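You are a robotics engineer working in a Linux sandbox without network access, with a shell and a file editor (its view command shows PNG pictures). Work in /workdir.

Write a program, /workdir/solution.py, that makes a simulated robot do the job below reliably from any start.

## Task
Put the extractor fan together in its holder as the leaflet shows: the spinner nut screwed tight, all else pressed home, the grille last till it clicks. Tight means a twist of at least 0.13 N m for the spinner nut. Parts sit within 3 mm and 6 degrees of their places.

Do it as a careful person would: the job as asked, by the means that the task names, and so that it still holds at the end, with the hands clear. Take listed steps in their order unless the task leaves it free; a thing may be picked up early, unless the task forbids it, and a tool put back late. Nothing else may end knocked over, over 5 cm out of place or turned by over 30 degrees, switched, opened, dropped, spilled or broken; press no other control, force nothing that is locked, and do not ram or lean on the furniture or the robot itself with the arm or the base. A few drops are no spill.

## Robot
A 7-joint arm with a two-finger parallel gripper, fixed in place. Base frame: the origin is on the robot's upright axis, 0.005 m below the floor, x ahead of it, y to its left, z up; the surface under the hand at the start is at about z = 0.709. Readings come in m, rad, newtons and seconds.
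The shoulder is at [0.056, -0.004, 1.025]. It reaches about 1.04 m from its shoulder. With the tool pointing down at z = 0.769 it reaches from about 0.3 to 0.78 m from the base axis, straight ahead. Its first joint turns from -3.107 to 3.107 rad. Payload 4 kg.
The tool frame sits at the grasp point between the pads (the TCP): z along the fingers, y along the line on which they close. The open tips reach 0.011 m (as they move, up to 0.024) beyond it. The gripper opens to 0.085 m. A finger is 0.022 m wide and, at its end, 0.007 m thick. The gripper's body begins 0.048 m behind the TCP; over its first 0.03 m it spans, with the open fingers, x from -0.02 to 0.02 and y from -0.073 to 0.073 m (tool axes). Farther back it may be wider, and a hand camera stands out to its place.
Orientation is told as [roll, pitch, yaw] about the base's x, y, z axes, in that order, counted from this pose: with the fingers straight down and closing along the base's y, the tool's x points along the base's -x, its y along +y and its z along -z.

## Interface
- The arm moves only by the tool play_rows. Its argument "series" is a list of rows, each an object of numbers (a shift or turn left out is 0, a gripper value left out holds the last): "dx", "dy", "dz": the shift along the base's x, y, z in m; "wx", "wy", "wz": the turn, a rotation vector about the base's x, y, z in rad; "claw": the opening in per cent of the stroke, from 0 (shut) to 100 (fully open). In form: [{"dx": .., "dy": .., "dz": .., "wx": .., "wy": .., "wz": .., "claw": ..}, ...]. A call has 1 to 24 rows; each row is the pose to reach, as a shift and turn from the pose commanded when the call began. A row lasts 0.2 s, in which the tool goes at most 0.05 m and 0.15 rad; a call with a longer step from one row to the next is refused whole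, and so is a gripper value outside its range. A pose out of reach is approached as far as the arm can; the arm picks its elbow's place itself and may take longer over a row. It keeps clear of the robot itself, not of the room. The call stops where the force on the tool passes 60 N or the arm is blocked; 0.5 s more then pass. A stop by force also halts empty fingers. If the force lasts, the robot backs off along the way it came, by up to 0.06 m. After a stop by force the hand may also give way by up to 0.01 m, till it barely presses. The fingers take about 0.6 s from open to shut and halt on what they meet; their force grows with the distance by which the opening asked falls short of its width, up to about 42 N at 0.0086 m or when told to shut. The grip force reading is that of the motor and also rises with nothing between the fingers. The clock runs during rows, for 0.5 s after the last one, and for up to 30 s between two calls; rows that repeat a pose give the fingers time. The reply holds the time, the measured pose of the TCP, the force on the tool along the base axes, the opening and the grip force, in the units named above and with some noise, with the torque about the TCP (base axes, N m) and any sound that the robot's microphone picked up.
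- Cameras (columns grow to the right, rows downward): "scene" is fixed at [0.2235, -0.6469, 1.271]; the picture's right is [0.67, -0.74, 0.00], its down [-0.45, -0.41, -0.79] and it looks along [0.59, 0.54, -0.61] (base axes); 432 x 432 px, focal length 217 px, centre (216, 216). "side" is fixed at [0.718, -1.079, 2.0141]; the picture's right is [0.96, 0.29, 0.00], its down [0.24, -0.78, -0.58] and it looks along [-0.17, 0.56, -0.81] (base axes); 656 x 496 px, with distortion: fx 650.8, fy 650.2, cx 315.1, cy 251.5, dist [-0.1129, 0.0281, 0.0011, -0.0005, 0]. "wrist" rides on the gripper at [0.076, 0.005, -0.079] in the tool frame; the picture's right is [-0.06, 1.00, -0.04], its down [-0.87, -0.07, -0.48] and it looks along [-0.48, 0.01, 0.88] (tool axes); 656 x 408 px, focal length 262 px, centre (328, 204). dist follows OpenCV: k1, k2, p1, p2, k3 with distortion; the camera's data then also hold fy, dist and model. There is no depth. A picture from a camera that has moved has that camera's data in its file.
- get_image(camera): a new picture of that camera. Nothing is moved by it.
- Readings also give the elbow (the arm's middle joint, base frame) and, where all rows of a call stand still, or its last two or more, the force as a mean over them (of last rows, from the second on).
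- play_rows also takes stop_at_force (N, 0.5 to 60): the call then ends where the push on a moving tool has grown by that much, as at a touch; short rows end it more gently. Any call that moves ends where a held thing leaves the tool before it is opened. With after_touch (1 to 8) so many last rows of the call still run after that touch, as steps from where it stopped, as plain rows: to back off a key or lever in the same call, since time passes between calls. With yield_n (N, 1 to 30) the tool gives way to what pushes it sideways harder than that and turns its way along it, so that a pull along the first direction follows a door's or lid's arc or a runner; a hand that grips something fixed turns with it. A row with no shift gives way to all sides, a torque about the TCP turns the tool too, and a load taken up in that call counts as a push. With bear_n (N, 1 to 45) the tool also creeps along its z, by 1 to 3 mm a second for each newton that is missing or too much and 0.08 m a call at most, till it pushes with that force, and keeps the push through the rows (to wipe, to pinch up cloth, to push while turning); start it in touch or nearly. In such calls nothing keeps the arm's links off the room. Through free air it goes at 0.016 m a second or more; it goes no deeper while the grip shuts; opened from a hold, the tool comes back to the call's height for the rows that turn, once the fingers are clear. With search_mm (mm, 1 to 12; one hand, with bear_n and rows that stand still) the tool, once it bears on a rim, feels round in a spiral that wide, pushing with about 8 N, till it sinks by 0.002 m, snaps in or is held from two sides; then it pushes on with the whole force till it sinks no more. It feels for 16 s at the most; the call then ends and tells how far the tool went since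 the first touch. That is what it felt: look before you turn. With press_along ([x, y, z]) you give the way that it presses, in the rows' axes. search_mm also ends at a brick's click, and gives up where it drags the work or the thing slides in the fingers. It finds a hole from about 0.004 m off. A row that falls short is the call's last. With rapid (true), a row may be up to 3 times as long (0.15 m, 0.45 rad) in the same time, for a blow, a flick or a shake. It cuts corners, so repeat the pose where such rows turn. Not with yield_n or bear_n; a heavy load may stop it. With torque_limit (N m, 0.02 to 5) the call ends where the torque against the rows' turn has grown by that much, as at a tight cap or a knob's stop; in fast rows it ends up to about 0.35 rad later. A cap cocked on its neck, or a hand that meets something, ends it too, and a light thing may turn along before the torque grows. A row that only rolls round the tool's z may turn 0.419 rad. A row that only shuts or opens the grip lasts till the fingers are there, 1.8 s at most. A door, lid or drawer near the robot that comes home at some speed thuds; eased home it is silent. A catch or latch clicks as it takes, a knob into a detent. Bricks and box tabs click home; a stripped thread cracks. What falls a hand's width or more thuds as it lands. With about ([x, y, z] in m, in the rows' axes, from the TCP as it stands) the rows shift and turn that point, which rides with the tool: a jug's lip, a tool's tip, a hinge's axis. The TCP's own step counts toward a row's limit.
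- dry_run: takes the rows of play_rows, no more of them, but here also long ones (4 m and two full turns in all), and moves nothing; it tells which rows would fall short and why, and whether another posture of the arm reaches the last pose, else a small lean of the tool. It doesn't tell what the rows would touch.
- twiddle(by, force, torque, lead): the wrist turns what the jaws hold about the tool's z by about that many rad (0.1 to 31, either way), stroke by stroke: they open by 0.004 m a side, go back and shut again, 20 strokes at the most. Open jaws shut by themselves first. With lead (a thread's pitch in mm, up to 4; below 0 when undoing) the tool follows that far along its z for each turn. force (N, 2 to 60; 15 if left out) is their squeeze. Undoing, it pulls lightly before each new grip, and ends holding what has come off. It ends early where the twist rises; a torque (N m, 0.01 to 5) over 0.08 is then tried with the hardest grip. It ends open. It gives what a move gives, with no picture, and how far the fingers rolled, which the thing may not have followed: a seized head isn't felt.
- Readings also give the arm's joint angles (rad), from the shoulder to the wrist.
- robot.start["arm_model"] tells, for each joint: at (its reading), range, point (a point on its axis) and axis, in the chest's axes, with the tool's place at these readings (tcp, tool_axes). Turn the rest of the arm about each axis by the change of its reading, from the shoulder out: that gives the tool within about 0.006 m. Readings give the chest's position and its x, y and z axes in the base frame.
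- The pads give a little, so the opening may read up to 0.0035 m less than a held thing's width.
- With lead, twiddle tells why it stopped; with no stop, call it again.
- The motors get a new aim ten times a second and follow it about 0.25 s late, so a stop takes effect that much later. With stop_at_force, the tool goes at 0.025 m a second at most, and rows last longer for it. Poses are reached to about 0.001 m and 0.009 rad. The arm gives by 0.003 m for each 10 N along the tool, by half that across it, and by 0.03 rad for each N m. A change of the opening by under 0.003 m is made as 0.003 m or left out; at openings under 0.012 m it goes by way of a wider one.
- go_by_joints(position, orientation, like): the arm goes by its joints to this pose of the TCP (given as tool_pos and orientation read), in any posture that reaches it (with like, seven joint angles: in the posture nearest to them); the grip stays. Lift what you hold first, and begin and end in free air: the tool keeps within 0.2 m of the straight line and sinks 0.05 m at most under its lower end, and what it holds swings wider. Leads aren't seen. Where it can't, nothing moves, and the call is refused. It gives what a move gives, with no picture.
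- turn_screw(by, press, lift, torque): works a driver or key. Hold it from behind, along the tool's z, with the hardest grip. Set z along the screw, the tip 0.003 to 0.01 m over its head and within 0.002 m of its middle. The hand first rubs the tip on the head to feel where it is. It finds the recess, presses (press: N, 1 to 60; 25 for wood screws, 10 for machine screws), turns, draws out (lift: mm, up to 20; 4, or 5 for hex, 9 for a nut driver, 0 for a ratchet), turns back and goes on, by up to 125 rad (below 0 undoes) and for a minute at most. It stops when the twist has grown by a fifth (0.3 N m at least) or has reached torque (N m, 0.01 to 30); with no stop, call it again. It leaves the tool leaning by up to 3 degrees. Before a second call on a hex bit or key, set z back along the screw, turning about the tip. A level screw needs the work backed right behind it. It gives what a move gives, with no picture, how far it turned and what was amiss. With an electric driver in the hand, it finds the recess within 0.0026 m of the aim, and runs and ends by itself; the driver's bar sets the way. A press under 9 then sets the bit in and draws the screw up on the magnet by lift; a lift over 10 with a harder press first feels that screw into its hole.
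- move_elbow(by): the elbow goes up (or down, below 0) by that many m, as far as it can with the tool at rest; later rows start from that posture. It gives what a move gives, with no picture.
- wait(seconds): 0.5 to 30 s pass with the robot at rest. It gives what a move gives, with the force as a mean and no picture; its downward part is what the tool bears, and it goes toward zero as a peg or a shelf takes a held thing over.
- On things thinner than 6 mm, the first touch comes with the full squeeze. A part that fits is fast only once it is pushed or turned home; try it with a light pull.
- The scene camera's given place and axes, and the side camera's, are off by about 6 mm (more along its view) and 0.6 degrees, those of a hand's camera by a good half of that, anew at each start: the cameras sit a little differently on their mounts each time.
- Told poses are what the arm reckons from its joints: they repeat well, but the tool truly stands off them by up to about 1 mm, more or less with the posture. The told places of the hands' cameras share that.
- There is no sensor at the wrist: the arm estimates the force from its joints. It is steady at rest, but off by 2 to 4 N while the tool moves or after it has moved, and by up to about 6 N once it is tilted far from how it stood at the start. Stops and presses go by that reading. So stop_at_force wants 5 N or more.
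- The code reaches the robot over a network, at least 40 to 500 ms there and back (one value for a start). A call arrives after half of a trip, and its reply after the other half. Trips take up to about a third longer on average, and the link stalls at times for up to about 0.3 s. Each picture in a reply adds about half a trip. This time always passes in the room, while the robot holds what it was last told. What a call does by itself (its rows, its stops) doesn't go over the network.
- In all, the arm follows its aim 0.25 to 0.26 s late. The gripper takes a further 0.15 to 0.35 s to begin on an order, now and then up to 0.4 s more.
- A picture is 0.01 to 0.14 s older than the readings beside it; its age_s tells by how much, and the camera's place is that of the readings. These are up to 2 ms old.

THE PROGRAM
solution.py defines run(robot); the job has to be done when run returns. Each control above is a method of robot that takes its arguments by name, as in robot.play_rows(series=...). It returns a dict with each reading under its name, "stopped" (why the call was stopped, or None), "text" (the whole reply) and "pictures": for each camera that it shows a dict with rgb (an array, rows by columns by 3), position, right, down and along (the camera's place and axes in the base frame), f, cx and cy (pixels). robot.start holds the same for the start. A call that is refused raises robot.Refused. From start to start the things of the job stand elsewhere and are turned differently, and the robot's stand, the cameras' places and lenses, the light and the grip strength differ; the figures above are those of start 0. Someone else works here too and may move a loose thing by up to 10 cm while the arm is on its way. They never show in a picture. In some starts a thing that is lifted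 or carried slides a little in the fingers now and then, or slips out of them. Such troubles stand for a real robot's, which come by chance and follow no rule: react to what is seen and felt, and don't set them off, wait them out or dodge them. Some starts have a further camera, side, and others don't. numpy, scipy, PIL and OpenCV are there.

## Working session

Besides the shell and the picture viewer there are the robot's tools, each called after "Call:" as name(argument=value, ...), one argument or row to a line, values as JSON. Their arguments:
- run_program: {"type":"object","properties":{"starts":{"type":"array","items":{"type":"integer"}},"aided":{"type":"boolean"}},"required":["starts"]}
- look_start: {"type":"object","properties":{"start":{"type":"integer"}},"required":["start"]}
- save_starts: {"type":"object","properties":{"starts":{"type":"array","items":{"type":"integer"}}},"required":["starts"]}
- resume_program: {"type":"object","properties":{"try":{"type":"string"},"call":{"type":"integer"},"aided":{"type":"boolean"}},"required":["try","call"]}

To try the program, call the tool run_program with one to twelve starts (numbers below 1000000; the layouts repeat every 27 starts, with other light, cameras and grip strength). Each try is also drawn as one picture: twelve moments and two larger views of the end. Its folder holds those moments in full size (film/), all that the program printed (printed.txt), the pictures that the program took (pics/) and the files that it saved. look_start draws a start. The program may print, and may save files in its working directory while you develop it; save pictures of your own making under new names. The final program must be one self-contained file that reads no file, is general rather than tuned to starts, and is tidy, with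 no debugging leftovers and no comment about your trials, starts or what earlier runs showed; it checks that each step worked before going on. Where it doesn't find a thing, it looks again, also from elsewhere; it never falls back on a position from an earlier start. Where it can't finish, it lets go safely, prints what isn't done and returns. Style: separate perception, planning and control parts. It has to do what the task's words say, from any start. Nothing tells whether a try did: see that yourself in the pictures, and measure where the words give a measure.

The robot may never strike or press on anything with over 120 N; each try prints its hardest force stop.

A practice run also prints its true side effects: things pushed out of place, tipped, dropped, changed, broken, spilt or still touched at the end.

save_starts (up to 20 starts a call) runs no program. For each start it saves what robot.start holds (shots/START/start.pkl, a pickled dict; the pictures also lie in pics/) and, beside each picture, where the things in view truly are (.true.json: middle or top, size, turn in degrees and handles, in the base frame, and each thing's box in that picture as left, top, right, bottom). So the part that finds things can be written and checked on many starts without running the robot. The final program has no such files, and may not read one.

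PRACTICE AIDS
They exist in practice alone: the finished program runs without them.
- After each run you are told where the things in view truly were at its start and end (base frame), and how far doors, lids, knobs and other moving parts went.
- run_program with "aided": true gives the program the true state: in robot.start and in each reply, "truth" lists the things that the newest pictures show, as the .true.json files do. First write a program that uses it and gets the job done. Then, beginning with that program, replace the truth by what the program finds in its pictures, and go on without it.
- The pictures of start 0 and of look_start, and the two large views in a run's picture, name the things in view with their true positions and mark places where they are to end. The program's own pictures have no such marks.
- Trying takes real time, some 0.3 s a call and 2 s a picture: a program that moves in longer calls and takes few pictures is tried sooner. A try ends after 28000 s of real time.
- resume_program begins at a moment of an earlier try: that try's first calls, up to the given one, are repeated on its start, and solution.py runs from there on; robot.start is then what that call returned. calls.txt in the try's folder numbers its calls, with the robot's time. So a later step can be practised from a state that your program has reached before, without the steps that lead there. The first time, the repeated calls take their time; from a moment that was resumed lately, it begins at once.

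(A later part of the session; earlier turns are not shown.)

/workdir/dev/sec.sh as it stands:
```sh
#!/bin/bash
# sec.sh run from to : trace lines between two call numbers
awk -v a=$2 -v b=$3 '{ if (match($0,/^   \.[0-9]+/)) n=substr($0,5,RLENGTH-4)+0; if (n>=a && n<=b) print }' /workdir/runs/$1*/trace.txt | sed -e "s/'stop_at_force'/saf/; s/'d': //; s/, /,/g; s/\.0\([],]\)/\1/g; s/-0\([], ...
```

Call:
run_program(
  starts=[135,136,137,138,139,140,141,142],
  aided=true,
)

```text
start 135: the program ran to its end; ended at 859 s after 388 calls; force stops 0; side effects: none; picture: runs/023_start135/film.png
truly, at the start (base frame, m): capacitor middle [0.461, -0.498, 0.719], turned -134.0 degrees; humidity sensor middle [0.709, -0.289, 0.719], turned 48.0 degrees; fan motor middle [0.698, -0.528, 0.729], turned 109.0 degrees; impeller middle [0.61, -0.407, 0.72], turned 36.0 degrees; spinner nut middle [0.443, 0.103, 0.717], turned -90.0 degrees; timer module middle [0.586, 0.259, 0.717], turned -79.0 degrees; terminal block middle [0.437, -0.283, 0.718], turned -76.0 degrees; front grille middle [0.619, 0.088, 0.729], turned -105.0 degrees; fan housing middle [0.61, -0.159, 0.744], turned -91.0 degrees
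truly, at the end (base frame, m): capacitor middle [0.678, -0.161, 0.781], turned -91.0 degrees; humidity sensor middle [0.542, -0.158, 0.781], turned 76.0 degrees; fan motor middle [0.61, -0.159, 0.746], turned -107.0 degrees; impeller middle [0.61, -0.159, 0.76], turned 54.0 degrees; spinner nut middle [0.61, -0.159, 0.781], turned 158.0 degrees; timer module middle [0.609, -0.226, 0.781], turned 88.0 degrees; terminal block middle [0.612, -0.092, 0.78], turned -91.0 degrees; front grille middle [0.61, -0.159, 0.791], turned -91.0 degrees; fan housing middle [0.61, -0.159, 0.744], turned -91.0 degrees; leaflet middle [0.894, -0.047, 0.848], turned -81.0 degrees

start 136: the program ran to its end; ended at 1242 s after 456 calls; force stops 0; side effects: none; picture: runs/023_start136/film.png
truly, at the start (base frame, m): capacitor middle [0.34, -0.246, 0.812], turned -87.0 degrees; humidity sensor middle [0.271, -0.282, 0.812], turned -43.0 degrees; fan motor middle [0.208, -0.545, 0.82], turned -8.0 degrees; impeller middle [0.303, -0.468, 0.814], turned -134.0 degrees; spinner nut middle [0.641, -0.21, 0.81], turned -140.0 degrees; timer module middle [0.415, -0.181, 0.808], turned -110.0 degrees; terminal block middle [0.077, -0.592, 0.808], turned -43.0 degrees; front grille middle [0.538, -0.095, 0.825], turned -32.0 degrees; fan housing middle [0.455, -0.395, 0.841], turned -128.0 degrees
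truly, at the end (base frame, m): capacitor middle [0.507, -0.436, 0.885], turned -128.0 degrees; humidity sensor middle [0.403, -0.355, 0.885], turned -21.0 degrees; fan motor middle [0.455, -0.395, 0.844], turned 38.0 degrees; impeller middle [0.455, -0.395, 0.861], turned -103.0 degrees; spinner nut middle [0.455, -0.395, 0.885], turned 123.0 degrees; timer module middle [0.414, -0.447, 0.885], turned -128.0 degrees; terminal block middle [0.496, -0.344, 0.884], turned 52.0 degrees; front grille middle [0.455, -0.395, 0.897], turned -38.0 degrees; fan housing middle [0.455, -0.395, 0.841], turned -128.0 degrees; leaflet middle [0.739, -0.532, 0.94], turned -133.0 degrees

start 137: the program ran to its end; ended at 943 s after 419 calls; force stops 0; side effects: none; picture: runs/023_start137/film.png
truly, at the start (base frame, m): capacitor middle [0.614, -0.283, 0.836], turned 172.0 degrees; humidity sensor middle [0.421, 0.604, 0.836], turned -140.0 degrees; fan motor middle [0.457, 0.008, 0.846], turned -87.0 degrees; impeller middle [0.427, 0.268, 0.838], turned -78.0 degrees; spinner nut middle [0.519, -0.058, 0.834], turned -69.0 degrees; timer module middle [0.434, 0.422, 0.833], turned -48.0 degrees; terminal block middle [0.709, 0.014, 0.833], turned 83.0 degrees; front grille middle [0.592, 0.506, 0.849], turned -75.0 degrees
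truly, at the end (base frame, m): capacitor middle [0.696, 0.196, 0.912], turned -93.0 degrees; humidity sensor middle [0.548, 0.203, 0.912], turned -173.0 degrees; fan motor middle [0.622, 0.199, 0.87], turned 116.0 degrees; impeller middle [0.622, 0.199, 0.887], turned -96.0 degrees; spinner nut middle [0.622, 0.199, 0.912], turned -45.0 degrees; timer module middle [0.618, 0.126, 0.912], turned 87.0 degrees; terminal block middle [0.626, 0.273, 0.911], turned -93.0 degrees; front grille middle [0.622, 0.199, 0.925], turned -93.0 degrees; fan housing middle [0.622, 0.199, 0.866], turned -93.0 degrees; leaflet middle [0.922, 0.258, 0.963], turned -86.0 degrees

start 138: the program ran to its end; ended at 842 s after 364 calls; force stops 0; side effects: none; picture: runs/023_start138/film.png
truly, at the start (base frame, m): capacitor middle [0.612, -0.153, 0.765], turned -81.0 degrees; humidity sensor middle [0.275, -0.194, 0.765], turned 37.0 degrees; fan motor middle [0.087, -0.513, 0.774], turned 101.0 degrees; impeller middle [0.219, -0.32, 0.767], turned -21.0 degrees; spinner nut middle [0.245, -0.652, 0.763], turned 36.0 degrees; timer module middle [0.07, -0.611, 0.762], turned -151.0 degrees; terminal block middle [0.145, -0.394, 0.762], turned -52.0 degrees; front grille middle [0.498, -0.263, 0.777], turned 43.0 degrees; fan housing middle [0.318, -0.462, 0.793], turned -136.0 degrees
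truly, at the end (base frame, m): capacitor middle [0.366, -0.512, 0.836], turned -136.0 degrees; humidity sensor middle [0.269, -0.412, 0.836], turned 21.0 degrees; fan motor middle [0.317, -0.462, 0.796], turned -168.0 degrees; impeller middle [0.317, -0.462, 0.813], turned -22.0 degrees; spinner nut middle [0.317, -0.462, 0.836], turned 159.0 degrees; timer module middle [0.267, -0.511, 0.836], turned 44.0 degrees; terminal block middle [0.367, -0.414, 0.835], turned -136.0 degrees; front grille middle [0.317, -0.462, 0.848], turned 44.0 degrees; fan housing middle [0.317, -0.462, 0.793], turned -136.0 degrees; leaflet middle [0.627, -0.646, 0.892], turned -143.0 degrees

start 139: the program ran to its end; ended at 898 s after 392 calls; force stops 1, the hardest at 60 N; side effects: none; picture: runs/023_start139/film.png
truly, at the start (base frame, m): capacitor middle [0.481, -0.319, 0.678], turned -152.0 degrees; humidity sensor middle [0.477, 0.217, 0.678], turned -18.0 degrees; fan motor middle [0.479, -0.55, 0.689], turned -129.0 degrees; impeller middle [0.467, -0.4, 0.68], turned 157.0 degrees; spinner nut middle [0.553, -0.426, 0.676], turned -119.0 degrees; timer module middle [0.461, -0.091, 0.675], turned -1.0 degrees; terminal block middle [0.358, -0.472, 0.675], turned -3.0 degrees; front grille middle [0.594, 0.094, 0.69], turned -172.0 degrees
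truly, at the end (base frame, m): capacitor middle [0.69, -0.2, 0.747], turned -97.0 degrees; humidity sensor middle [0.547, -0.183, 0.747], turned -55.0 degrees; fan motor middle [0.618, -0.191, 0.709], turned 64.0 degrees; impeller middle [0.618, -0.191, 0.724], turned 168.0 degrees; spinner nut middle [0.618, -0.191, 0.747], turned 165.0 degrees; timer module middle [0.609, -0.263, 0.747], turned 83.0 degrees; terminal block middle [0.627, -0.12, 0.746], turned -97.0 degrees; front grille middle [0.618, -0.191, 0.758], turned 173.0 degrees; fan housing middle [0.618, -0.191, 0.705], turned -97.0 degrees; leaflet middle [0.902, -0.119, 0.799], turned -106.0 degrees

start 140: the program ran to its end; ended at 788 s after 361 calls; force stops 0; side effects: none; picture: runs/023_start140/film.png
truly, at the start (base frame, m): capacitor middle [0.413, 0.369, 0.913], turned -50.0 degrees; humidity sensor middle [0.313, -0.326, 0.913], turned -40.0 degrees; fan motor middle [0.532, -0.249, 0.922], turned -106.0 degrees; impeller middle [0.476, -0.381, 0.915], turned -31.0 degrees; spinner nut middle [0.446, 0.324, 0.911], turned 175.0 degrees; timer module middle [0.332, -0.151, 0.909], turned 30.0 degrees; terminal block middle [0.45, -0.173, 0.909], turned -164.0 degrees; front grille middle [0.598, 0.277, 0.925], turned 76.0 degrees; fan housing middle [0.522, -0.037, 0.942], turned -92.0 degrees
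truly, at the end (base frame, m): capacitor middle [0.593, -0.041, 0.987], turned -93.0 degrees; humidity sensor middle [0.45, -0.034, 0.987], turned 17.0 degrees; fan motor middle [0.522, -0.037, 0.946], turned -173.0 degrees; impeller middle [0.522, -0.037, 0.962], turned -7.0 degrees; spinner nut middle [0.522, -0.037, 0.987], turned -124.0 degrees; timer module middle [0.518, -0.108, 0.987], turned -93.0 degrees; terminal block middle [0.525, 0.033, 0.986], turned -93.0 degrees; front grille middle [0.522, -0.037, 0.999], turned 87.0 degrees; fan housing middle [0.522, -0.037, 0.942], turned -93.0 degrees; leaflet middle [0.827, -0.121, 1.042], turned -80.0 degrees

start 141: the program ran to its end; ended at 1264 s after 526 calls; force stops 0; side effects: none; picture: runs/023_start141/film.png
truly, at the start (base frame, m): capacitor middle [0.528, -0.011, 0.663], turned 52.0 degrees; humidity sensor middle [0.605, 0.146, 0.663], turned -146.0 degrees; fan motor middle [0.522, -0.104, 0.671], turned -121.0 degrees; impeller middle [0.687, -0.553, 0.664], turned -156.0 degrees; spinner nut middle [0.564, -0.491, 0.661], turned 6.0 degrees; timer module middle [0.802, -0.325, 0.66], turned 113.0 degrees; terminal block middle [0.52, -0.564, 0.66], turned 31.0 degrees; front grille middle [0.746, 0.05, 0.673], turned 127.0 degrees; fan housing middle [0.715, -0.207, 0.687], turned -96.0 degrees
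truly, at the end (base frame, m): capacitor middle [0.528, -0.011, 0.663], turned 52.0 degrees; humidity sensor middle [0.605, 0.146, 0.663], turned -146.0 degrees; fan motor middle [0.715, -0.207, 0.69], turned -163.0 degrees; impeller middle [0.715, -0.207, 0.704], turned -44.0 degrees; spinner nut middle [0.715, -0.207, 0.725], turned -84.0 degrees; timer module middle [0.802, -0.33, 0.66], turned -35.0 degrees; terminal block middle [0.52, -0.564, 0.66], turned 31.0 degrees; front grille middle [0.746, 0.05, 0.673], turned 127.0 degrees; fan housing middle [0.715, -0.207, 0.687], turned -96.0 degrees; leaflet middle [1.048, -0.196, 0.775], turned -86.0 degrees

start 142: the program ran to its end; ended at 1254 s after 554 calls; force stops 0; side effects: none; picture: runs/023_start142/film.png
truly, at the start (base frame, m): capacitor middle [0.24, 0.43, 0.707], turned 103.0 degrees; humidity sensor middle [0.276, 0.307, 0.707], turned -141.0 degrees; fan motor middle [0.427, 0.235, 0.715], turned -41.0 degrees; impeller middle [0.584, 0.216, 0.709], turned 76.0 degrees; spinner nut middle [0.478, 0.142, 0.705], turned 122.0 degrees; timer module middle [0.143, 0.52, 0.704], turned 75.0 degrees; terminal block middle [0.642, 0.125, 0.704], turned -63.0 degrees; front grille middle [0.364, 0.57, 0.718], turned 113.0 degrees; fan housing middle [0.452, 0.371, 0.733], turned -43.0 degrees
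truly, at the end (base frame, m): capacitor middle [0.494, 0.416, 0.771], turned -44.0 degrees; humidity sensor middle [0.411, 0.326, 0.771], turned -153.0 degrees; fan motor middle [0.452, 0.371, 0.736], turned -35.0 degrees; impeller middle [0.452, 0.371, 0.75], turned 104.0 degrees; spinner nut middle [0.452, 0.371, 0.771], turned 168.0 degrees; timer module middle [0.497, 0.329, 0.771], turned -43.0 degrees; terminal block middle [0.408, 0.412, 0.77], turned 137.0 degrees; front grille middle [0.452, 0.371, 0.782], turned 137.0 degrees; fan housing middle [0.452, 0.371, 0.733], turned -43.0 degrees; leaflet middle [0.697, 0.484, 0.814], turned -39.0 degrees
```

```bash
cd /workdir && N=12 python3 dev/rep.py 023
```

```text
023_start135 OK  t859 n388 cpu 59 mem 360 mot:rM! imp:M! spi:MtttP tim:rMrrM! ter:M! cap:MP hum:MP gri:M!
    .179 timer module: the fingers shut to 0 mm instead of 16.3 mm
    .192 FALLEN timer module ([-378,-60,-51],0,s0.57,table) (true,[-378,-60,-51],0)
    .201 timer module: the fingers shut to 16.3 mm instead of 20.9 mm
    .212 FALLEN timer module ([-380,-61,-51],0,s0.59,table) (true,[-380,-60,-51],0)
023_start136 OK  t1242 n456 cpu 49 mem 390 mot:rM! imp:M! spi:MttttP tim:rrMM! ter:rM! cap:MP hum:MP gri:MsssMs!
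    .187 timer module: it left the fingers
    .198 FALLEN timer module ([149,-103,-60],0,s0.67,table) (true,[148,-103,-61],0)
    .240 refused
    .404 grille: it did not find its way in
    .425 FALLEN grille ([-278,-4,-48],0,s0.58,table) (true,[-278,-4,-48],0)
023_start137 OK  t943 n419 cpu 52 mem 317 mot:rM! imp:M! spi:MttttP tim:rrM! ter:rrM! cap:MP hum:rMP gri:rM!
023_start138 OK  t842 n364 cpu 43 mem 290 mot:rrM! imp:M! spi:MtttP tim:rM! ter:rrM! cap:MP hum:MP gri:M!
023_start139 OK  t898 n392 cpu 50 mem 378 mot:rrM! imp:M! spi:MttttP tim:rrM! ter:rM! cap:MP hum:MMP gri:M!
    .320 humidity sensor: it is no longer where it was
    .331 FALLEN humidity sensor ([-401,-97,-57],0,s0.60,table) (true,[-400,-96,-58],0)
023_start140 OK  t788 n361 cpu 43 mem 315 mot:rM! imp:M! spi:MtttP tim:rM! ter:rrM! cap:MP hum:MP gri:M!
    .150 refused
023_start141 BAD t1264 n526 cpu 132 mem 550 mot:rMM! imp:rM! spi:MttttP tim:rr
    .70 motor: it left the fingers
    .83 FALLEN motor ([-56,-139,-28],0,s0.59,table) (true,[-56,-140,-28],0)
    .203 timer module: it left the fingers
    .214 FALLEN timer module ([114,66,-54],90,s0.59,table) (true,[114,66,-54],90)
    .231 timer module: the fingers shut to 0 mm instead of 49 mm
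    .243 FALLEN timer module ([114,99,-54],90,s0.64,table) (true,[114,99,-54],90)
    .251 timer module: there is no way to take it
    .264 FALLEN timer module ([115,99,-54],90,s0.63,table) (true,[114,99,-54],90)
    .272 timer module: there is no way to take it
    .285 FALLEN timer module ([114,99,-54],90,s0.64,table) (true,[114,99,-54],90)
    .293 timer module: there is no way to take it
    .306 FALLEN timer module ([114,98,-54],90,s0.65,table) (true,[114,99,-54],90)
023_start142 OK  t1254 n554 cpu 82 mem 421 mot:rrM! imp:M! spi:MtttP tim:rrrrM! ter:rM! cap:MrrMP hum:MP gri:MsssM!
    .70 refused
    .187 timer module: it left the fingers
    .199 FALLEN timer module ([-382,-76,-53],0,s0.63,table) (true,[-382,-76,-53],180)
    .336 capacitor: it left the fingers
    .347 FALLEN capacitor ([-184,-31,-55],92,s0.43,askew) (true,[-184,-31,-56],90)
    .517 grille: it did not find its way in
    .531 FALLEN grille ([1,-9,32],0,s0.57,askew) (true,[1,-9,29],0)
```

```bash
cd /workdir && dev/sec.sh 023_start136 352 456 | cut -c1-170 | grep -v "pic" | head -95
```

```text
.352 play {[0,0,23.9]} t995 [403.6,-351.2,939.8] [0,0,2.21] F [0,1,0] g0.0 
== grille call 352 cpu 41
.353 play {[0,0,0]} t997 [403.7,-351.3,939.1] [0,-0.01,2.21] F [0,1,-1] g85.0 
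.354 go_b  t1000 [499.5,-87,960.4] [0,0.3,2.88] F [-2,0,1] g85.0 
.356 go_b  t1006 [540.6,-38.9,998] [0,-0.2,-1.57] F [-1,0,2] g85.0 
PLAN [537.9,-94.5,824.8] flips 0 mount pitch 0.0 w [39.7,57.7]
.358 play {[0,0,0]} t1010 [540.5,-39,997.9] [0,-0.2,-1.57] F [-1,0,2] g58.0 
.359 go_b  t1016 [538.3,-94.5,910.8] [0,0,2.59] F [-1,0,2] g58.0 
.361 play {saf: 10,[0,-0.3,-54.4]} t1020 [538.1,-95,856.4] [0,0,2.58] F [0,0,2] g58.0 
.362 play {[0,0,0]} t1023 [538,-94.7,857.1] [0,0,2.58] F [-2,1,1] g39.6 
HELD d [0.1,0,0] [0,0,0] s0.64
.364 play {[0,0,55]} t1025 [537.3,-94.9,912.2] [0,0,2.58] F [0,1,-2] g39.6 
.365 go_b  t1027 [524.6,-247.6,980.5] [-0.01,0.06,2.53] F [0,2,-1] g39.6 
.366 go_b  t1030 [455.2,-394.6,971.9] [0,0,2.47] F [0,2,-1] g39.6 
HELD d [-0.1,0,-1] [0,-0.1,-0.1] s1.00
.368 play {[-0.1,0,-30.9]} t1032 [454.8,-393.4,941.1] [0,0,2.47] F [0,3,4] g39.6 
.369 play {[0.1,-0.6,0]} t1034 [455.4,-395.5,941.1] [0,0,2.47] F [0,0,3] g39.6 
.370 play {[-0.2,0.4,0]} t1036 [454.4,-394.8,941] [0,0,2.47] F [-2,2,2] g39.6 
.371 play {[0.3,0.1,0]} t1037 [455.1,-394.8,940.9] [0,0,2.47] F [-2,0,3] g39.6 
HOME [455.1,-394.6,928.2] mouth 8.8
.372 play {saf: 7,[0,0,-13.7]} t1038 [455.1,-394.7,940.9] [0,0,2.47] F [-1,1,4] g39.6 row 3: F
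.373 play {'bear_n': 12,'search_mm': 4,'press_along': [0,0,-1],[0,0,0]} t1056 [455.1,-395,940.7] [0,0.01,2.46] F [1,2,7] g39.6 
.374 play {[1.7,2.1,-1.9]} t1057 [454.8,-395,940.7] [0,0,2.46] F [-2,1,10] g39.6 
.375 play {[-1.3,2.2,-8.6]} t1058 [454.8,-394.9,940.7] [0,0.01,2.46] F [-1,-2,20] g39.6 
.376 play {[-1.1,0.9,-8.2]} t1060 [454.8,-394.9,940.7] [0,0.01,2.46] F [-2,0,34] g39.6 
.377 play {[2.7,-2.8,15.9]} t1062 [454.8,-394.9,940.7] [0,0.01,2.46] F [-3,1,11] g39.6 
.378 play {[0,-0.1,2.9]} t1063 [454.8,-394.7,940.7] [0,0.01,2.46] F [-2,0,6] g39.6 
.379 play {[0,0,15]} t1064 [455.4,-391.8,951.5] [0,0,2.47] F [-2,1,-1] g39.6 
.380 go_b  t1066 [455.6,-394.2,969.8] [0,0,2.47] F [-2,0,-2] g39.6 
HELD d [2.8,0,0.8] [0,-0.3,-0.7] s0.41
.382 play {[-2.9,1.5,-28]} t1068 [452.4,-393.1,942.2] [0,0.01,2.46] F [0,2,0] g39.6 
.383 play {[0.2,0.2,-0.2]} t1069 [452.6,-392.9,941.9] [0,0.01,2.46] F [0,2,-1] g39.6 
HOME [452.7,-392.7,928.9] mouth 8.8
.384 play {saf: 7,[0,0,-14]} t1071 [452.9,-393.3,940.4] [0,0.01,2.46] F [-1,1,1] g39.6 row 4: F
.385 play {'bear_n': 12,'search_mm': 4,'press_along': [0,0,-1],[0,0,0]} t1089 [452.4,-393.4,939.8] [0,0.01,2.47] F [1,2,6] g39.6 
.386 play {[1.3,-0.1,2.4]} t1090 [451.7,-393.9,939.7] [0,0.01,2.46] F [0,1,2] g39.6 
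.387 play {[-0.4,0.3,-3.1]} t1091 [451.7,-394,939.7] [0,0.01,2.46] F [-2,2,8] g39.6 
.388 play {[-2.7,1.5,-8.7]} t1092 [451.7,-394,939.7] [0,0.01,2.46] F [1,0,19] g39.6 
.389 play {[-0.8,0.5,-7.4]} t1094 [451.7,-394,939.7] [0,0.01,2.46] F [-1,2,31] g39.6 
.390 play {[2.6,-2.9,15.9]} t1095 [451.7,-394.1,939.7] [0,0.01,2.46] F [0,4,8] g39.6 
.391 play {[0.9,0.4,3.2]} t1097 [451.4,-394.3,939.7] [0,0.01,2.46] F [0,0,3] g39.6 
.392 play {[0,0,15]} t1098 [451.8,-394.9,953] [0,0.01,2.46] F [-1,2,-1] g39.6 
.393 go_b  t1100 [453.1,-392.6,971.7] [0,0.01,2.46] F [-2,0,-1] g39.6 
HELD d [0.1,0,-0.3] [0,0,-0.1] s0.29
.395 play {[-0.4,-0.1,-30.2]} t1102 [452,-392.7,940.8] [0,0,2.46] F [1,0,1] g39.6 
.396 play {[0.3,0,0.3]} t1103 [453.2,-392.8,941] [0,0,2.45] F [2,1,0] g39.6 
.397 play {[-0.3,0,0.2]} t1104 [452.5,-393,941.8] [0,0.01,2.46] F [0,2,0] g39.6 
HOME [452.7,-392.7,928.6] mouth 8.8
.398 play {saf: 7,[0,0,-14.2]} t1106 [452.5,-393.2,939.5] [0,0.01,2.46] F [-2,0,1] g39.6 row 4: F
.399 play {'bear_n': 12,'search_mm': 4,'press_along': [0,0,-1],[0,0,0]} t1124 [452.2,-394.4,939] [0,0.01,2.44] F [0,1,5] g39.6 
.400 play {[-1.7,1.1,-8.3]} t1126 [451.4,-394.4,938.9] [0,0.01,2.45] F [1,1,17] g39.6 
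.401 play {[-1.2,1.2,-8.3]} t1127 [451.3,-394.4,938.9] [0,0.01,2.45] F [-1,2,29] g39.6 
.402 play {[2.5,-2.3,14.3]} t1128 [451,-394.4,938.9] [0,0.01,2.45] F [-2,3,12] g39.6 
.403 play {[0.3,-0.3,4.6]} t1130 [450.6,-394.8,939] [0,0.01,2.46] F [-2,1,5] g39.6 
.404 play {[0,0,15]} t1131 [450.7,-395,951.8] [0,0.01,2.46] F [-1,0,-1] g39.6 
grille: it did not find its way in
.405 play {[0,0,9.4]} t1132 [450.6,-394.6,961.2] [0,0.01,2.46] F [-1,1,-2] g39.6 
.406 go_b  t1134 [451.2,-394.4,1011.1] [0.01,0.1,2.46] F [0,0,-2] g39.6 
.407 go_b  t1136 [624.7,-172.5,960.8] [0.02,0.08,2.98] F [-1,0,0] g39.6 
.408 go_b  t1138 [623.9,-173.2,911.1] [0,0.01,2.98] F [2,1,0] g39.6 
HELD d [-0.1,0,-1.1] [0,-0.2,-0.3] s0.28
.410 play {[0.2,-0.4,-25.7]} t1140 [624.5,-174.3,885.4] [0,0.01,2.98] F [-1,2,-2] g39.6 
.411 play {saf: 8,[0,0,-22]} t1142 [624.6,-174.2,863.1] [0,0.01,2.98] F [-2,1,1] g39.6 
.412 play {saf: 6,[0,0,-8.5]} t1145 [624.7,-174.3,858.1] [0,0.01,2.98] F [0,1,1] g39.6 row 5: F
.413 play {[0,0,0]} t1146 [624.8,-174.1,858.1] [0,0.01,2.98] F [-2,0,0] g53.6 
.414 play {[0,0,55]} t1148 [624.4,-174.3,914.1] [0,0.01,2.98] F [0,0,2] g53.6 
.415 play {[0,0,0]} t1149 [624.2,-174.2,913.4] [0,0.01,2.98] F [0,0,2] g60.5 
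.416 play {[0,0,47.1]} t1151 [624.4,-174.2,960] [0,0.01,2.98] F [0,0,1] g60.5 
.417 play {[0,0,0]} t1152 [624.5,-174.4,960.1] [0,0.01,2.98] F [0,0,2] g85.3 
.418 go_b  t1156 [511.9,-146.5,1060] [0,0.7,2.88] F [0,1,0] g85.3 
.420 go_b  t1163 [611.9,-223.2,1088.4] [0,-0.1,1.31] F [0,2,0] g85.3 
.422 go_b  t1169 [655.3,-184.5,1093] [0,0,2.88] F [-1,1,-1] g85.3 
.424 go_b  t1175 [644,-125.4,1088.1] [0,-0.1,-1.84] F [1,0,2] g85.3 
FALLEN grille ([-278,-4,-48],0,'s0.58','table') ('true',[-278,-4,-48],0)
.426 go_b  t1181 [637.4,-211.7,959.3] [0,0.3,-1.31] F [-2,0,-1] g85.3 
.428 go_b  t1186 [642.2,-121,996.8] [0,-0.2,-1.83] F [2,1,1] g85.3 
PLAN [624.8,-174,824.8] flips 0 mount pitch 0.0 w [39.7,57.7]
.430 play {[0,0,0]} t1190 [641.9,-120.5,997.2] [0,-0.2,-1.83] F [-1,1,1] g57.2 
.431 go_b  t1195 [625.2,-173.8,910.6] [0,0,3.06] F [0,2,4] g57.2 
.433 play {saf: 10,[-0.4,-0.2,-54.2]} t1198 [624.4,-174.2,856.8] [0,0,3.06] F [0,2,2] g57.2 
.434 play {[0,0,0]} t1201 [624.2,-173.9,856.6] [0,0,3.06] F [0,1,1] g39.6 
HELD d [-0.2,0,0] [0,0,0] s0.63
.436 play {[0,0,55]} t1203 [624.4,-174.2,912.4] [0,0,3.06] F [0,0,-1] g39.6 
.437 go_b  t1205 [624.2,-175.4,963.1] [0.01,0.08,3.06] F [0,2,-1] g39.6 
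.438 go_b  t1207 [455.5,-393.7,1020.7] [0.01,0.08,2.48] F [0,1,-2] g39.6 
.439 go_b  t1208 [455.5,-394.4,970.6] [0,0,2.47] F [0,2,0] g39.6 
HELD d [-0.2,0.1,-0.7] [0,-0.4,0.1] s0.96
.441 play {[-0.5,-0.1,-29.8]} t1211 [454.3,-394.7,940.9] [0,0,2.48] F [0,2,1] g39.6 
.442 play {[0.4,0.1,0]} t1212 [454.3,-394.7,941.2] [0,0,2.48] F [-1,2,1] g39.6 
.443 play {[0.4,0.1,-0.2]} t1213 [455.8,-394.4,940.8] [0,0.01,2.48] F [-1,1,0] g39.6 
.444 play {[-0.4,-0.1,0]} t1214 [455,-394.4,941.3] [0,0.01,2.47] F [0,1,0] g39.6 
HOME [455,-394.5,928] mouth 8.8
.445 play {saf: 7,[0,0,-14.3]} t1216 [455.1,-394.6,937.5] [0,0.01,2.47] F [-1,1,2] g39.6 row 6: F
.446 play {'bear_n': 12,'search_mm': 4,'press_along': [0,0,-1],[0,0,0]} t1225 [456.6,-395.3,931.4] [0.01,-0.01,2.48] F [1,1,0] g39.6 row 2: it sank and bears again,or is 
.447 play {[-0.2,1.2,-5.6]} t1227 [456.2,-395.2,930.6] [0,-0.01,2.48] F [-1,-1,6] g39.6 
```

```bash
cd /workdir && dev/sec.sh 023_start136 352 456 | cut -c1-170 | grep "pic"; dev/sec.sh 023_start136 447 456 | cut -c1-170; grep SCENE runs/023_start136/trace.txt; dev/sec.sh 023_start142 462 554 | cut -c1-150 | grep -E "pic|HELD|HOME|saf|search|snap|PLAN"; ls runs/023_start136/pics | tail -14
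```

```text
.355 pic ([0.538,-0.095,0.825],-32,0)
.357 pic ([0.538,-0.095,0.825],-32,0)
.360 pic ([0.538,-0.095,0.825],-32,0)
.363 pic ([0.538,-0.095,0.825],-32,0,'inhand',[0,0,32])
.367 pic ([0.455,-0.394,0.94],-38,0,'inhand',[-1,0,32])
.381 pic ([0.455,-0.394,0.935],-35,0,'inhand',[-1,0,35])
.394 pic ([0.453,-0.393,0.937],-35,0,'inhand',[0,0,35])
.409 pic ([0.623,-0.174,0.878],-5,0,'inhand',[-1,1,33])
.419 pic ([0.625,-0.174,0.825],-5,0)
.421 pic ([0.625,-0.174,0.825],-5,0)
.423 pic ([0.625,-0.174,0.825],-5,0)
.425 pic ([0.625,-0.174,0.825],-5,0)
.427 pic ([0.625,-0.174,0.825],-5,0)
.429 pic ([0.625,-0.174,0.825],-5,0)
.432 pic ([0.625,-0.174,0.825],-5,0)
.435 pic ([0.624,-0.174,0.825],-5,0,'inhand',[0,0,32])
.440 pic ([0.455,-0.394,0.938],-39,0,'inhand',[-1,0,33])
.447 play {[-0.2,1.2,-5.6]} t1227 [456.2,-395.2,930.6] [0,-0.01,2.48] F [-1,-1,6] g39.6 
.448 play {[-2.5,0.3,-8.4]} t1228 [456.1,-395.5,929.9] [0,-0.01,2.48] F [0,1,18] g39.6 
.449 play {[-1.6,1.6,-8.5]} t1230 [456.1,-395.5,929.5] [0,-0.01,2.48] F [-1,-1,30] g39.6 
.450 play {'bear_n': 45,'press_along': [0,0,-1],[0,0,0]} t1232 [455.5,-395.5,928.7] [0,-0.01,2.48] F [-6,3,45] g39.6  heard: snap
.451 play {[1.6,-3.8,22]} t1234 [455.5,-395.5,928.7] [0,0,2.48] F [-1,1,12] g39.6 
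.452 play {[0.7,-0.8,4.8]} t1235 [455.5,-395.5,928.7] [0,0,2.48] F [-1,2,7] g39.6 
.453 play {[0,0.1,2.1]} t1236 [455.5,-395.5,928.7] [0,0,2.48] F [0,1,3] g39.6 
.454 play {[0,0,0]} t1239 [455.4,-395.4,928.6] [0,0,2.48] F [-2,0,1] g46.4 
.455 play {[0,0,32.5]} t1240 [454.5,-396.6,959.5] [0.02,0,2.48] F [0,1,2] g46.4 
.456 play {[0,0,50]} t1242 [454,-396.5,1010] [0.02,0,2.48] F [0,2,-1] g46.4 
The fan is assembled.
END calls 456 cpu 49 mem 390
SCENE [455.2, -394.8, 872.6] -128.0 [0.992, 1.106] zt 800.5 mount [-1.2, -1.4, 1.7] missing []
.463 pic ([0.364,0.57,0.718],113,0)
PLAN [363.7,570.4,718.2] flips 0 mount pitch 0.0 w [36.9,54.9]
.466 pic ([0.364,0.57,0.718],113,0)
.467 play {saf: 10,[-0.3,0.3,-54.5]} t1082 [363.7,570.2,749.3] [0,0,-2.74] F [-1,0,-1] g55.2 
.469 pic ([0.364,0.571,0.718],113,0,'inhand',[1,0,32])
HELD d [0.1,0,0] [0,0,-0.6] s0.43
.473 pic ([0.453,0.371,0.818],132,0,'inhand',[0,0,36])
HELD d [4.9,0,-0.2] [0,-0.2,0] s0.32
HOME [449.3,367.5,813.6] mouth 7.8
.476 play {saf: 7,[0,0,-12.6]} t1093 [450,368.3,824.4] [0,0,-2.34] F [0,0,0] g36.8 row 4: F
.477 play {'bear_n': 12,'search_mm': 4,'press_along': [0,0,-1],[0,0,0]} t1110 [451,367.5,822.6] [0,0.01,-2.34] F [1,2,6] g36.8 
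.486 pic ([0.449,0.367,0.821],129,0,'inhand',[-1,0,32])
HELD d [-3.1,0,0] [0.1,-10.3,1] s0.41
HOME [446.5,364.6,812.5] mouth 7.8
.492 play {saf: 7,[0,0,-12.9]} t1124 [446.6,365.3,822] [0,0.19,-2.32] F [0,0,1] g36.4 row 4: F
.493 play {'bear_n': 12,'search_mm': 4,'press_along': [0,0,-1],[0,0,0]} t1142 [446.9,364,820.1] [0,0.19,-2.33] F [0,2,7] g36.4 
.502 pic ([0.449,0.367,0.822],127,0,'inhand',[-3,0,30])
HELD d [-6,0,-4.1] [0,-17.2,-0.2] s0.47
HOME [444,361.9,807.3] mouth 7.8
.508 play {saf: 7,[0,0,-14.3]} t1155 [442.6,361.1,820.7] [0,0.48,-2.32] F [-1,0,1] g36.4 row 2: F
.509 play {'bear_n': 12,'search_mm': 4,'press_along': [0,0,-1],[0,0,0]} t1172 [443.9,359.9,821.2] [0,0.49,-2.32] F [-1,-1,10] g36.0 
.519 play {saf: 8,[0,0,-118]} t1184 [441.6,356.9,821] [0,0.47,-2.32] F [-1,1,2] g36.0 row 7: F
.524 pic ([0.448,0.364,0.789],126,0)
.527 pic ([0.448,0.364,0.789],126,0)
.529 pic ([0.448,0.364,0.789],126,0)
.531 pic ([0.448,0.364,0.789],126,0)
PLAN [448,363.9,792.1] flips 0 mount pitch 0.0 w [36.9,54.9]
.534 play {saf: 10,[-0.1,0.4,-55.3]} t1234 [447.5,364.1,822.9] [0,0,-2.52] F [0,1,0] g55.2 
.536 pic ([0.448,0.364,0.789],126,0,'inhand',[-1,0,35])
HELD d [0.5,0,0] [0,0,0.2] s0.53
.539 pic ([0.452,0.371,0.818],137,0,'inhand',[-1,0,35])
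HELD d [-0.1,0.1,1.5] [0,-0.1,0.2] s0.85
HOME [452.9,371.4,815.3] mouth 7.8
.545 play {saf: 7,[0,0,-12.8]} t1246 [453.1,371.2,817.4] [0,-0.01,-2.32] F [1,1,0] g36.8 row 7: F
.549 play {[-1.4,-1.5,-5.9]} t1249 [453.1,371.2,816.4] [0,0,-2.32] F [-1,0,27] g36.8  heard: snap
470_wrist.json
470_wrist.png
472_wrist.json
472_wrist.png
474_wrist.json
474_wrist.png
477_wrist.json
477_wrist.png
480_wrist.json
480_wrist.png
483_wrist.json
483_wrist.png
488_wrist.json
488_wrist.png
```

```bash
cd /workdir && cat dev/ev.py dev/t_held2.py; dev/sec.sh 023_start141 196 252 | cut -c1-150 | grep -vE "go_b"; grep -n "60 N\|force on the tool passed\|passed" runs/023_start139/trace.txt | cut -c1-200
```

```text
from data import *
PARTS={p.name:p for p in LEAFLET_ORDER}
def runs(*pre): return sorted(d for a in pre for d in glob.glob(f'/workdir/runs/{a}*') if os.path.exists(d+'/events.pkl'))
def events(d,fn=None,keep=lambda e:True):
    E=[e for e in pickle.load(open(d+'/events.pkl','rb')) if fn in(None,e['fn']) and keep(e)]
    if not E: return
    st,log=pickle.load(open(d+'/log.pkl','rb'))
    for e in E:
        r=log[e['n']-1][2]; e=types.SimpleNamespace(**e); e.run=d.split('/')[-1].replace('_start','_')
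        e.view=View(r['pictures']['wrist'],e.tool,e.gap,Tuning(*e.tuning)); e.kit=Kit(*e.kit); e.part=PARTS.get(e.part); e.log=log
        e.truth={t['name']:t for t in r.get('truth',[])}; e.t=e.truth.get(NAME.get(e.part))
        yield e
from ev import *
import collections
rng=np.random.default_rng(0); R=collections.defaultdict(list); ims=[]
for d in runs(*sys.argv[1:]):
    prev=None
    for e in events(d,'held'):
        if e.n>480 and '116' in e.run and e.part is not SENSOR or 200<e.n<480 and '116' in e.run: continue
        if getattr(e,'on_table',False):
            prev=e.n,track_held(e.part,e.kit,e.view,e.pose,True)[0]
            if e.t: R[e.part.name[:3],'table'].append(e.tool[:3,:3].T@(centre(e.part,e.kit,e.tool@prev[1])-e.t['centre'])*1e3)
            continue
        mount=prev and e.n-prev[0]<9; held=prev[1] if mount else e.pose; prev=None
        if not e.t: continue
        for tag,s in (('still',0),('slid',rng.uniform(1.5,6))):
            down=unit(-e.tool[2,:3]*[1,0,1])
            h,sc=track_held(e.part,e.kit,e.view,shift(-s*MM*down)@held)
            err=e.tool[:3,:3].T@(centre(e.part,e.kit,e.tool@h)-e.t['centre'])*1e3; ang=np.degrees(rotvec_of(h@inverse(held))[1])
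            if mount: R[e.part.name[:3],tag].append(err)
            if np.abs(err).max()>2.3 or abs(ang)>2.5:
                print(e.run,e.n,e.part.name,tag,'%.1f'%s,np.round(err,1),'%.1f sup %.2f'%(ang,sc),bool(mount))
                ims.append(label(draw(e.view,e.kit.shape(e.part),e.tool@h,1.3*e.kit.span(e.part),300),f'{e.run[4:]}.{e.n} {tag}'))
for k in sorted(R): print(k,len(R[k]),np.round(np.median(R[k],0),1),np.round(np.std(R[k],0),1))
if ims: mont(ims[:20],5,'/workdir/tmp/m.png')
.198 pic ([0.802,-0.325,0.66],113,90)
.199 play {saf: 10,[-0.3,0.1,-55.6]} t638 [798.6,-321.4,682.6] [-0.13,0.35,1.98] F [2,-1,0] g67.3 
.200 play {[0,0,0]} t640 [798.8,-321.4,682.8] [-0.13,0.35,1.98] F [1,0,3] g49.8 
.201 play {[0,0,55]} t641 [799,-321.5,738.2] [-0.13,0.35,1.98] F [2,0,-3] g49.8 
timer module: it left the fingers
.204 play {[0,0,0]} t646 [747.4,-326.9,767.9] [-0.15,0.36,1.63] F [0,2,-1] g14.8 
.205 play {[0,0,15]} t647 [747.8,-327.1,783] [-0.15,0.36,1.63] F [0,2,-1] g14.8 
.206 play {[0,0,0]} t649 [747.7,-327.1,783.6] [-0.16,0.36,1.63] F [2,0,-2] g85.1 
.208 pic ([0.77,-0.327,0.66],-5,90)
.210 pic ([0.77,-0.327,0.66],-5,90)
.212 pic ([0.77,-0.327,0.66],-5,90)
.214 pic ([0.77,-0.327,0.66],-5,90)
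FALLEN timer module ([114,66,-54],90,'s0.59','table') ('true',[114,66,-54],90)
.216 pic ([0.77,-0.327,0.66],-5,90)
.218 pic ([0.77,-0.327,0.66],-5,90)
MARK [(1,[0.012,0.04]),(-1,[]),(0,[]),(0,[])]
.221 pic ([0.77,-0.327,0.66],-5,90)
MARK [(1,[0.012,0.04,0.009]),(-1,[]),(0,[]),(0,[])]
.224 pic ([0.77,-0.327,0.66],-5,90)
MARK [(1,[0.012,0.039,0.009,0.012]),(-1,[]),(0,[]),(0,[])]
.226 pic ([0.77,-0.327,0.66],-5,90)
MARK [(1,[0.012,0.039,0.009,0.012,0.014]),(-1,[]),(0,[]),(0,[])]
MARK [(1,[0.012,0.039,0.009,0.012,0.014]),(-1,[]),(0,[]),(0,[])]
PLAN [769.7,-327,659.9] flips 1 ('to',[541,-341],1) pitch 15.0 w [49,67]
.227 play {[0,0,0]} t698 [746,-315.1,764.7] [0,0.1,2.61] F [0,1,-1] g67.3 
.229 pic ([0.77,-0.327,0.66],-5,90)
.230 play {saf: 10,[-0.3,0,-55.2]} t705 [765.8,-326.9,683.8] [-0.26,0,1.48] F [0,0,-1] g67.3 
.231 play {[0,0,0]} t707 [767.2,-328,689.2] [-0.26,0,1.48] F [0,0,5] g0.0 
timer module: the fingers shut to 0.0 mm instead of 49.0 mm
.232 play {[0,0,0]} t708 [767,-327.9,689.2] [-0.26,0,1.48] F [2,-1,1] g8.0 
.233 play {[0,0,93.2]} t710 [765.8,-326.7,777.4] [-0.25,0,1.48] F [-1,-1,-1] g8.0 
.234 play {[0,0,0]} t712 [766.1,-326.9,777.9] [-0.25,0,1.48] F [-1,-1,-1] g85.1 
.237 pic ([0.802,-0.33,0.66],-35,90)
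.239 pic ([0.802,-0.33,0.66],-35,90)
.241 pic ([0.802,-0.33,0.66],-35,90)
.243 pic ([0.802,-0.33,0.66],-35,90)
FALLEN timer module ([114,99,-54],90,'s0.64','table') ('true',[114,99,-54],90)
.245 pic ([0.802,-0.33,0.66],-35,90)
.247 pic ([0.802,-0.33,0.66],-35,90)
MARK [(1,[0.01,0.06]),(-1,[]),(0,[]),(0,[])]
.249 pic ([0.802,-0.33,0.66],-35,90)
MARK [(1,[0.01,0.06,0.008]),(-1,[]),(0,[]),(0,[])]
.251 pic ([0.802,-0.33,0.66],-35,90)
MARK [(1,[0.01,0.059,0.008,0.013]),(-1,[]),(0,[]),(0,[])]
MARK [(1,[0.01,0.059,0.008,0.013]),(-1,[]),(0,[]),(0,[])]
timer module: there is no way to take it
.252 play {[0,0,0]} t751 [769.8,-313.2,765.3] [0,0.2,2.61] F [1,1,0] g85.1 
261:   .221 play {'d': [-2.4, 1.8, -8.7]} t614 [610.3, -262.3, 769.8] [0.0, -0.0, 3.02] F [-0.0, 1.0, 3.0] g17.1 row 2: the force on the tool passed its limit at 60 N (the readings are from after the 
```

```bash
cd /workdir && dev/sec.sh 023_start139 212 226 | cut -c1-250; cat dev/t_cramp.py; dev/sec.sh 023_start135 160 213 | cut -c1-150 | grep -vE "go_b|play"
```

```text
.212 play {[0,0,55]} t602 [449.4,-90.5,756.9] [0,-0.01,3.11] F [0,1,0] g17.1 
.213 go_b  t604 [449,-89.9,807.6] [0.02,0.08,3.12] F [0,0,0] g17.1 
.214 go_b  t607 [611.7,-263.4,810.4] [0,0,3.02] F [0,0,1] g17.1 
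.215 pic ([0.611,-0.263,0.787],83,1,'inhand',[-1,0,23])
HELD d [0,0,0.8] [0,0,0] s0.94
HOUSE d [-0.2,0.7] 0.06
.216 play {[-0.1,0.8,-28.5]} t608 [611.3,-262.6,781.7] [0,0,3.02] F [1,0,1] g17.1 
HOME [611.6,-262.6,770.6] mouth 7.3
.217 play {saf: 7,[0,0,-12.1]} t610 [611.3,-262.8,777.1] [0,0,3.02] F [0,0,3] g17.1 row 7: F
.218 play {[-2.3,0.6,-4.4]} t611 [611.6,-262.6,776.1] [0.01,0,3.02] F [2,0,6] g17.1 
.219 play {[-2.6,1,-8.7]} t612 [611.4,-262.6,775.3] [0.01,0,3.02] F [2,0,17] g17.1 
.220 play {[-1.5,0.2,-4.2]} t613 [611.6,-262.7,773.9] [0,0,3.02] F [3,1,20] g17.1 
.221 play {[-2.4,1.8,-8.7]} t614 [610.3,-262.3,769.8] [0,0,3.02] F [0,1,3] g17.1 row 2: the force on the tool passed its limit at 60 N (the readings are from after the stop) heard: snap
.222 play {[0,0,0]} t616 [610.3,-262.3,769.8] [0,0,3.02] F [0,1,3] g24.0 
.223 play {[0,0,36.8]} t617 [611.1,-262.7,806.3] [0,0,3.02] F [1,1,0] g24.0 
== terminal block call 223 cpu 35
.224 play {[0,0,0]} t618 [611.2,-262.6,806.1] [0,0,3.02] F [0,0,1] g85.2 
.225 go_b  t621 [328.7,-443.5,825.3] [0,0.3,2.35] F [1,1,0] g85.2 
.226 pic ([0.358,-0.472,0.675],-3,90)
from data import *
rng=np.random.default_rng(0); res={}
for s in (109,114,120,122,134):
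    D,T,H,kit,zt,V=scene(s); sc=Scene(kit,H,Table(H,zt,V[:11])); K=Kinematics(D['start'])
    sc.loose[GRILLE]=search_part(GRILLE,V[:5],sc); pl=Planner(K,sc,apply(inverse(V[0].tool),V[0].eye))
    for p,rest in ((MOTOR,ON_SIDE),(TIMER,ON_SIDE),(TERMINAL,ON_SIDE),(CAPACITOR,UPRIGHT),(NUT,UPRIGHT),(SENSOR,UPRIGHT),(SENSOR,ON_SIDE),(TIMER,ON_HEAD)):
        n=0
        while n<(10 if p.symmetry or p is MOTOR else 3):
            pos=apply(sc.table.frame,[rng.uniform(-.2,.2),rng.uniform(-.2,.09),0]); pose=kit.resting(p,turn(Z*rng.uniform(0,6.3))@rest,pos)
            g=(np.abs(apply(inverse(H)@pose,kit.shape(p).edges[0])[:,:2]).max(1)-98*kit.wide).min()
            if not .005<g<.025: continue
            n+=1; sc.loose={p:pose}; t0=time.time()
            try: pl.next_move(p); ok=1
            except Setback: ok=0; print(s,p.name,'gap %.0f'%(g/MM),np.round(apply(inverse(H),pos)[:2]/MM),round(np.degrees(heading((inverse(H)@pose)[:,0]))),'r %.2f'%norm(pos[:2]-K.shoulder[:2]))
            res.setdefault((p.name,flips_needed(rest)),[]).append((ok,time.time()-t0))
for k,v in res.items(): v=np.array(v); print(k,v[:,0].mean(),v[:,1].max().round(1))
.164 pic ([0.581,0.282,0.774],125,0,'inhand',[-2,0,20])
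HELD d [-1.8,0,1] [0,0.1,0] s0.96
.172 pic ([0.581,0.282,0.719],125,0)
.174 pic ([0.581,0.282,0.719],125,0)
MARK [(0,[]),(0,[0.01]),(1,[0.272,0.21]),(-1,[])]
MARK [(0,[]),(0,[0.01]),(1,[0.272,0.21]),(-1,[])]
PLAN [580.7,281.9,718.7] flips 0 mount pitch 0.0 w [16.3,34.3]
.177 pic ([0.581,0.282,0.719],125,0)
timer module: the fingers shut to 0.0 mm instead of 16.3 mm
.185 pic ([0.56,0.221,0.719],125,0)
.188 pic ([0.56,0.221,0.719],125,0)
.190 pic ([0.56,0.221,0.719],125,0)
.192 pic ([0.56,0.221,0.719],125,0)
FALLEN timer module ([-378,-60,-51],0,'s0.57','table') ('true',[-378,-60,-51],0)
.194 pic ([0.56,0.221,0.719],125,0)
.196 pic ([0.56,0.221,0.719],125,0)
MARK [(0,[]),(0,[0.794]),(1,[0.277,0.197]),(-1,[])]
MARK [(0,[]),(0,[0.794]),(1,[0.277,0.197]),(-1,[])]
PLAN [559.2,222.5,716.4] flips 1 ('to',[515,292],1) pitch 0.0 w [20.9,26.9]
.199 pic ([0.56,0.221,0.719],125,0)
timer module: the fingers shut to 16.3 mm instead of 20.9 mm
.206 pic ([0.56,0.223,0.719],124,0)
.208 pic ([0.56,0.223,0.719],124,0)
.210 pic ([0.56,0.223,0.719],124,0)
.212 pic ([0.56,0.223,0.719],124,0)
FALLEN timer module ([-380,-61,-51],0,'s0.59','table') ('true',[-380,-60,-51],0)
```

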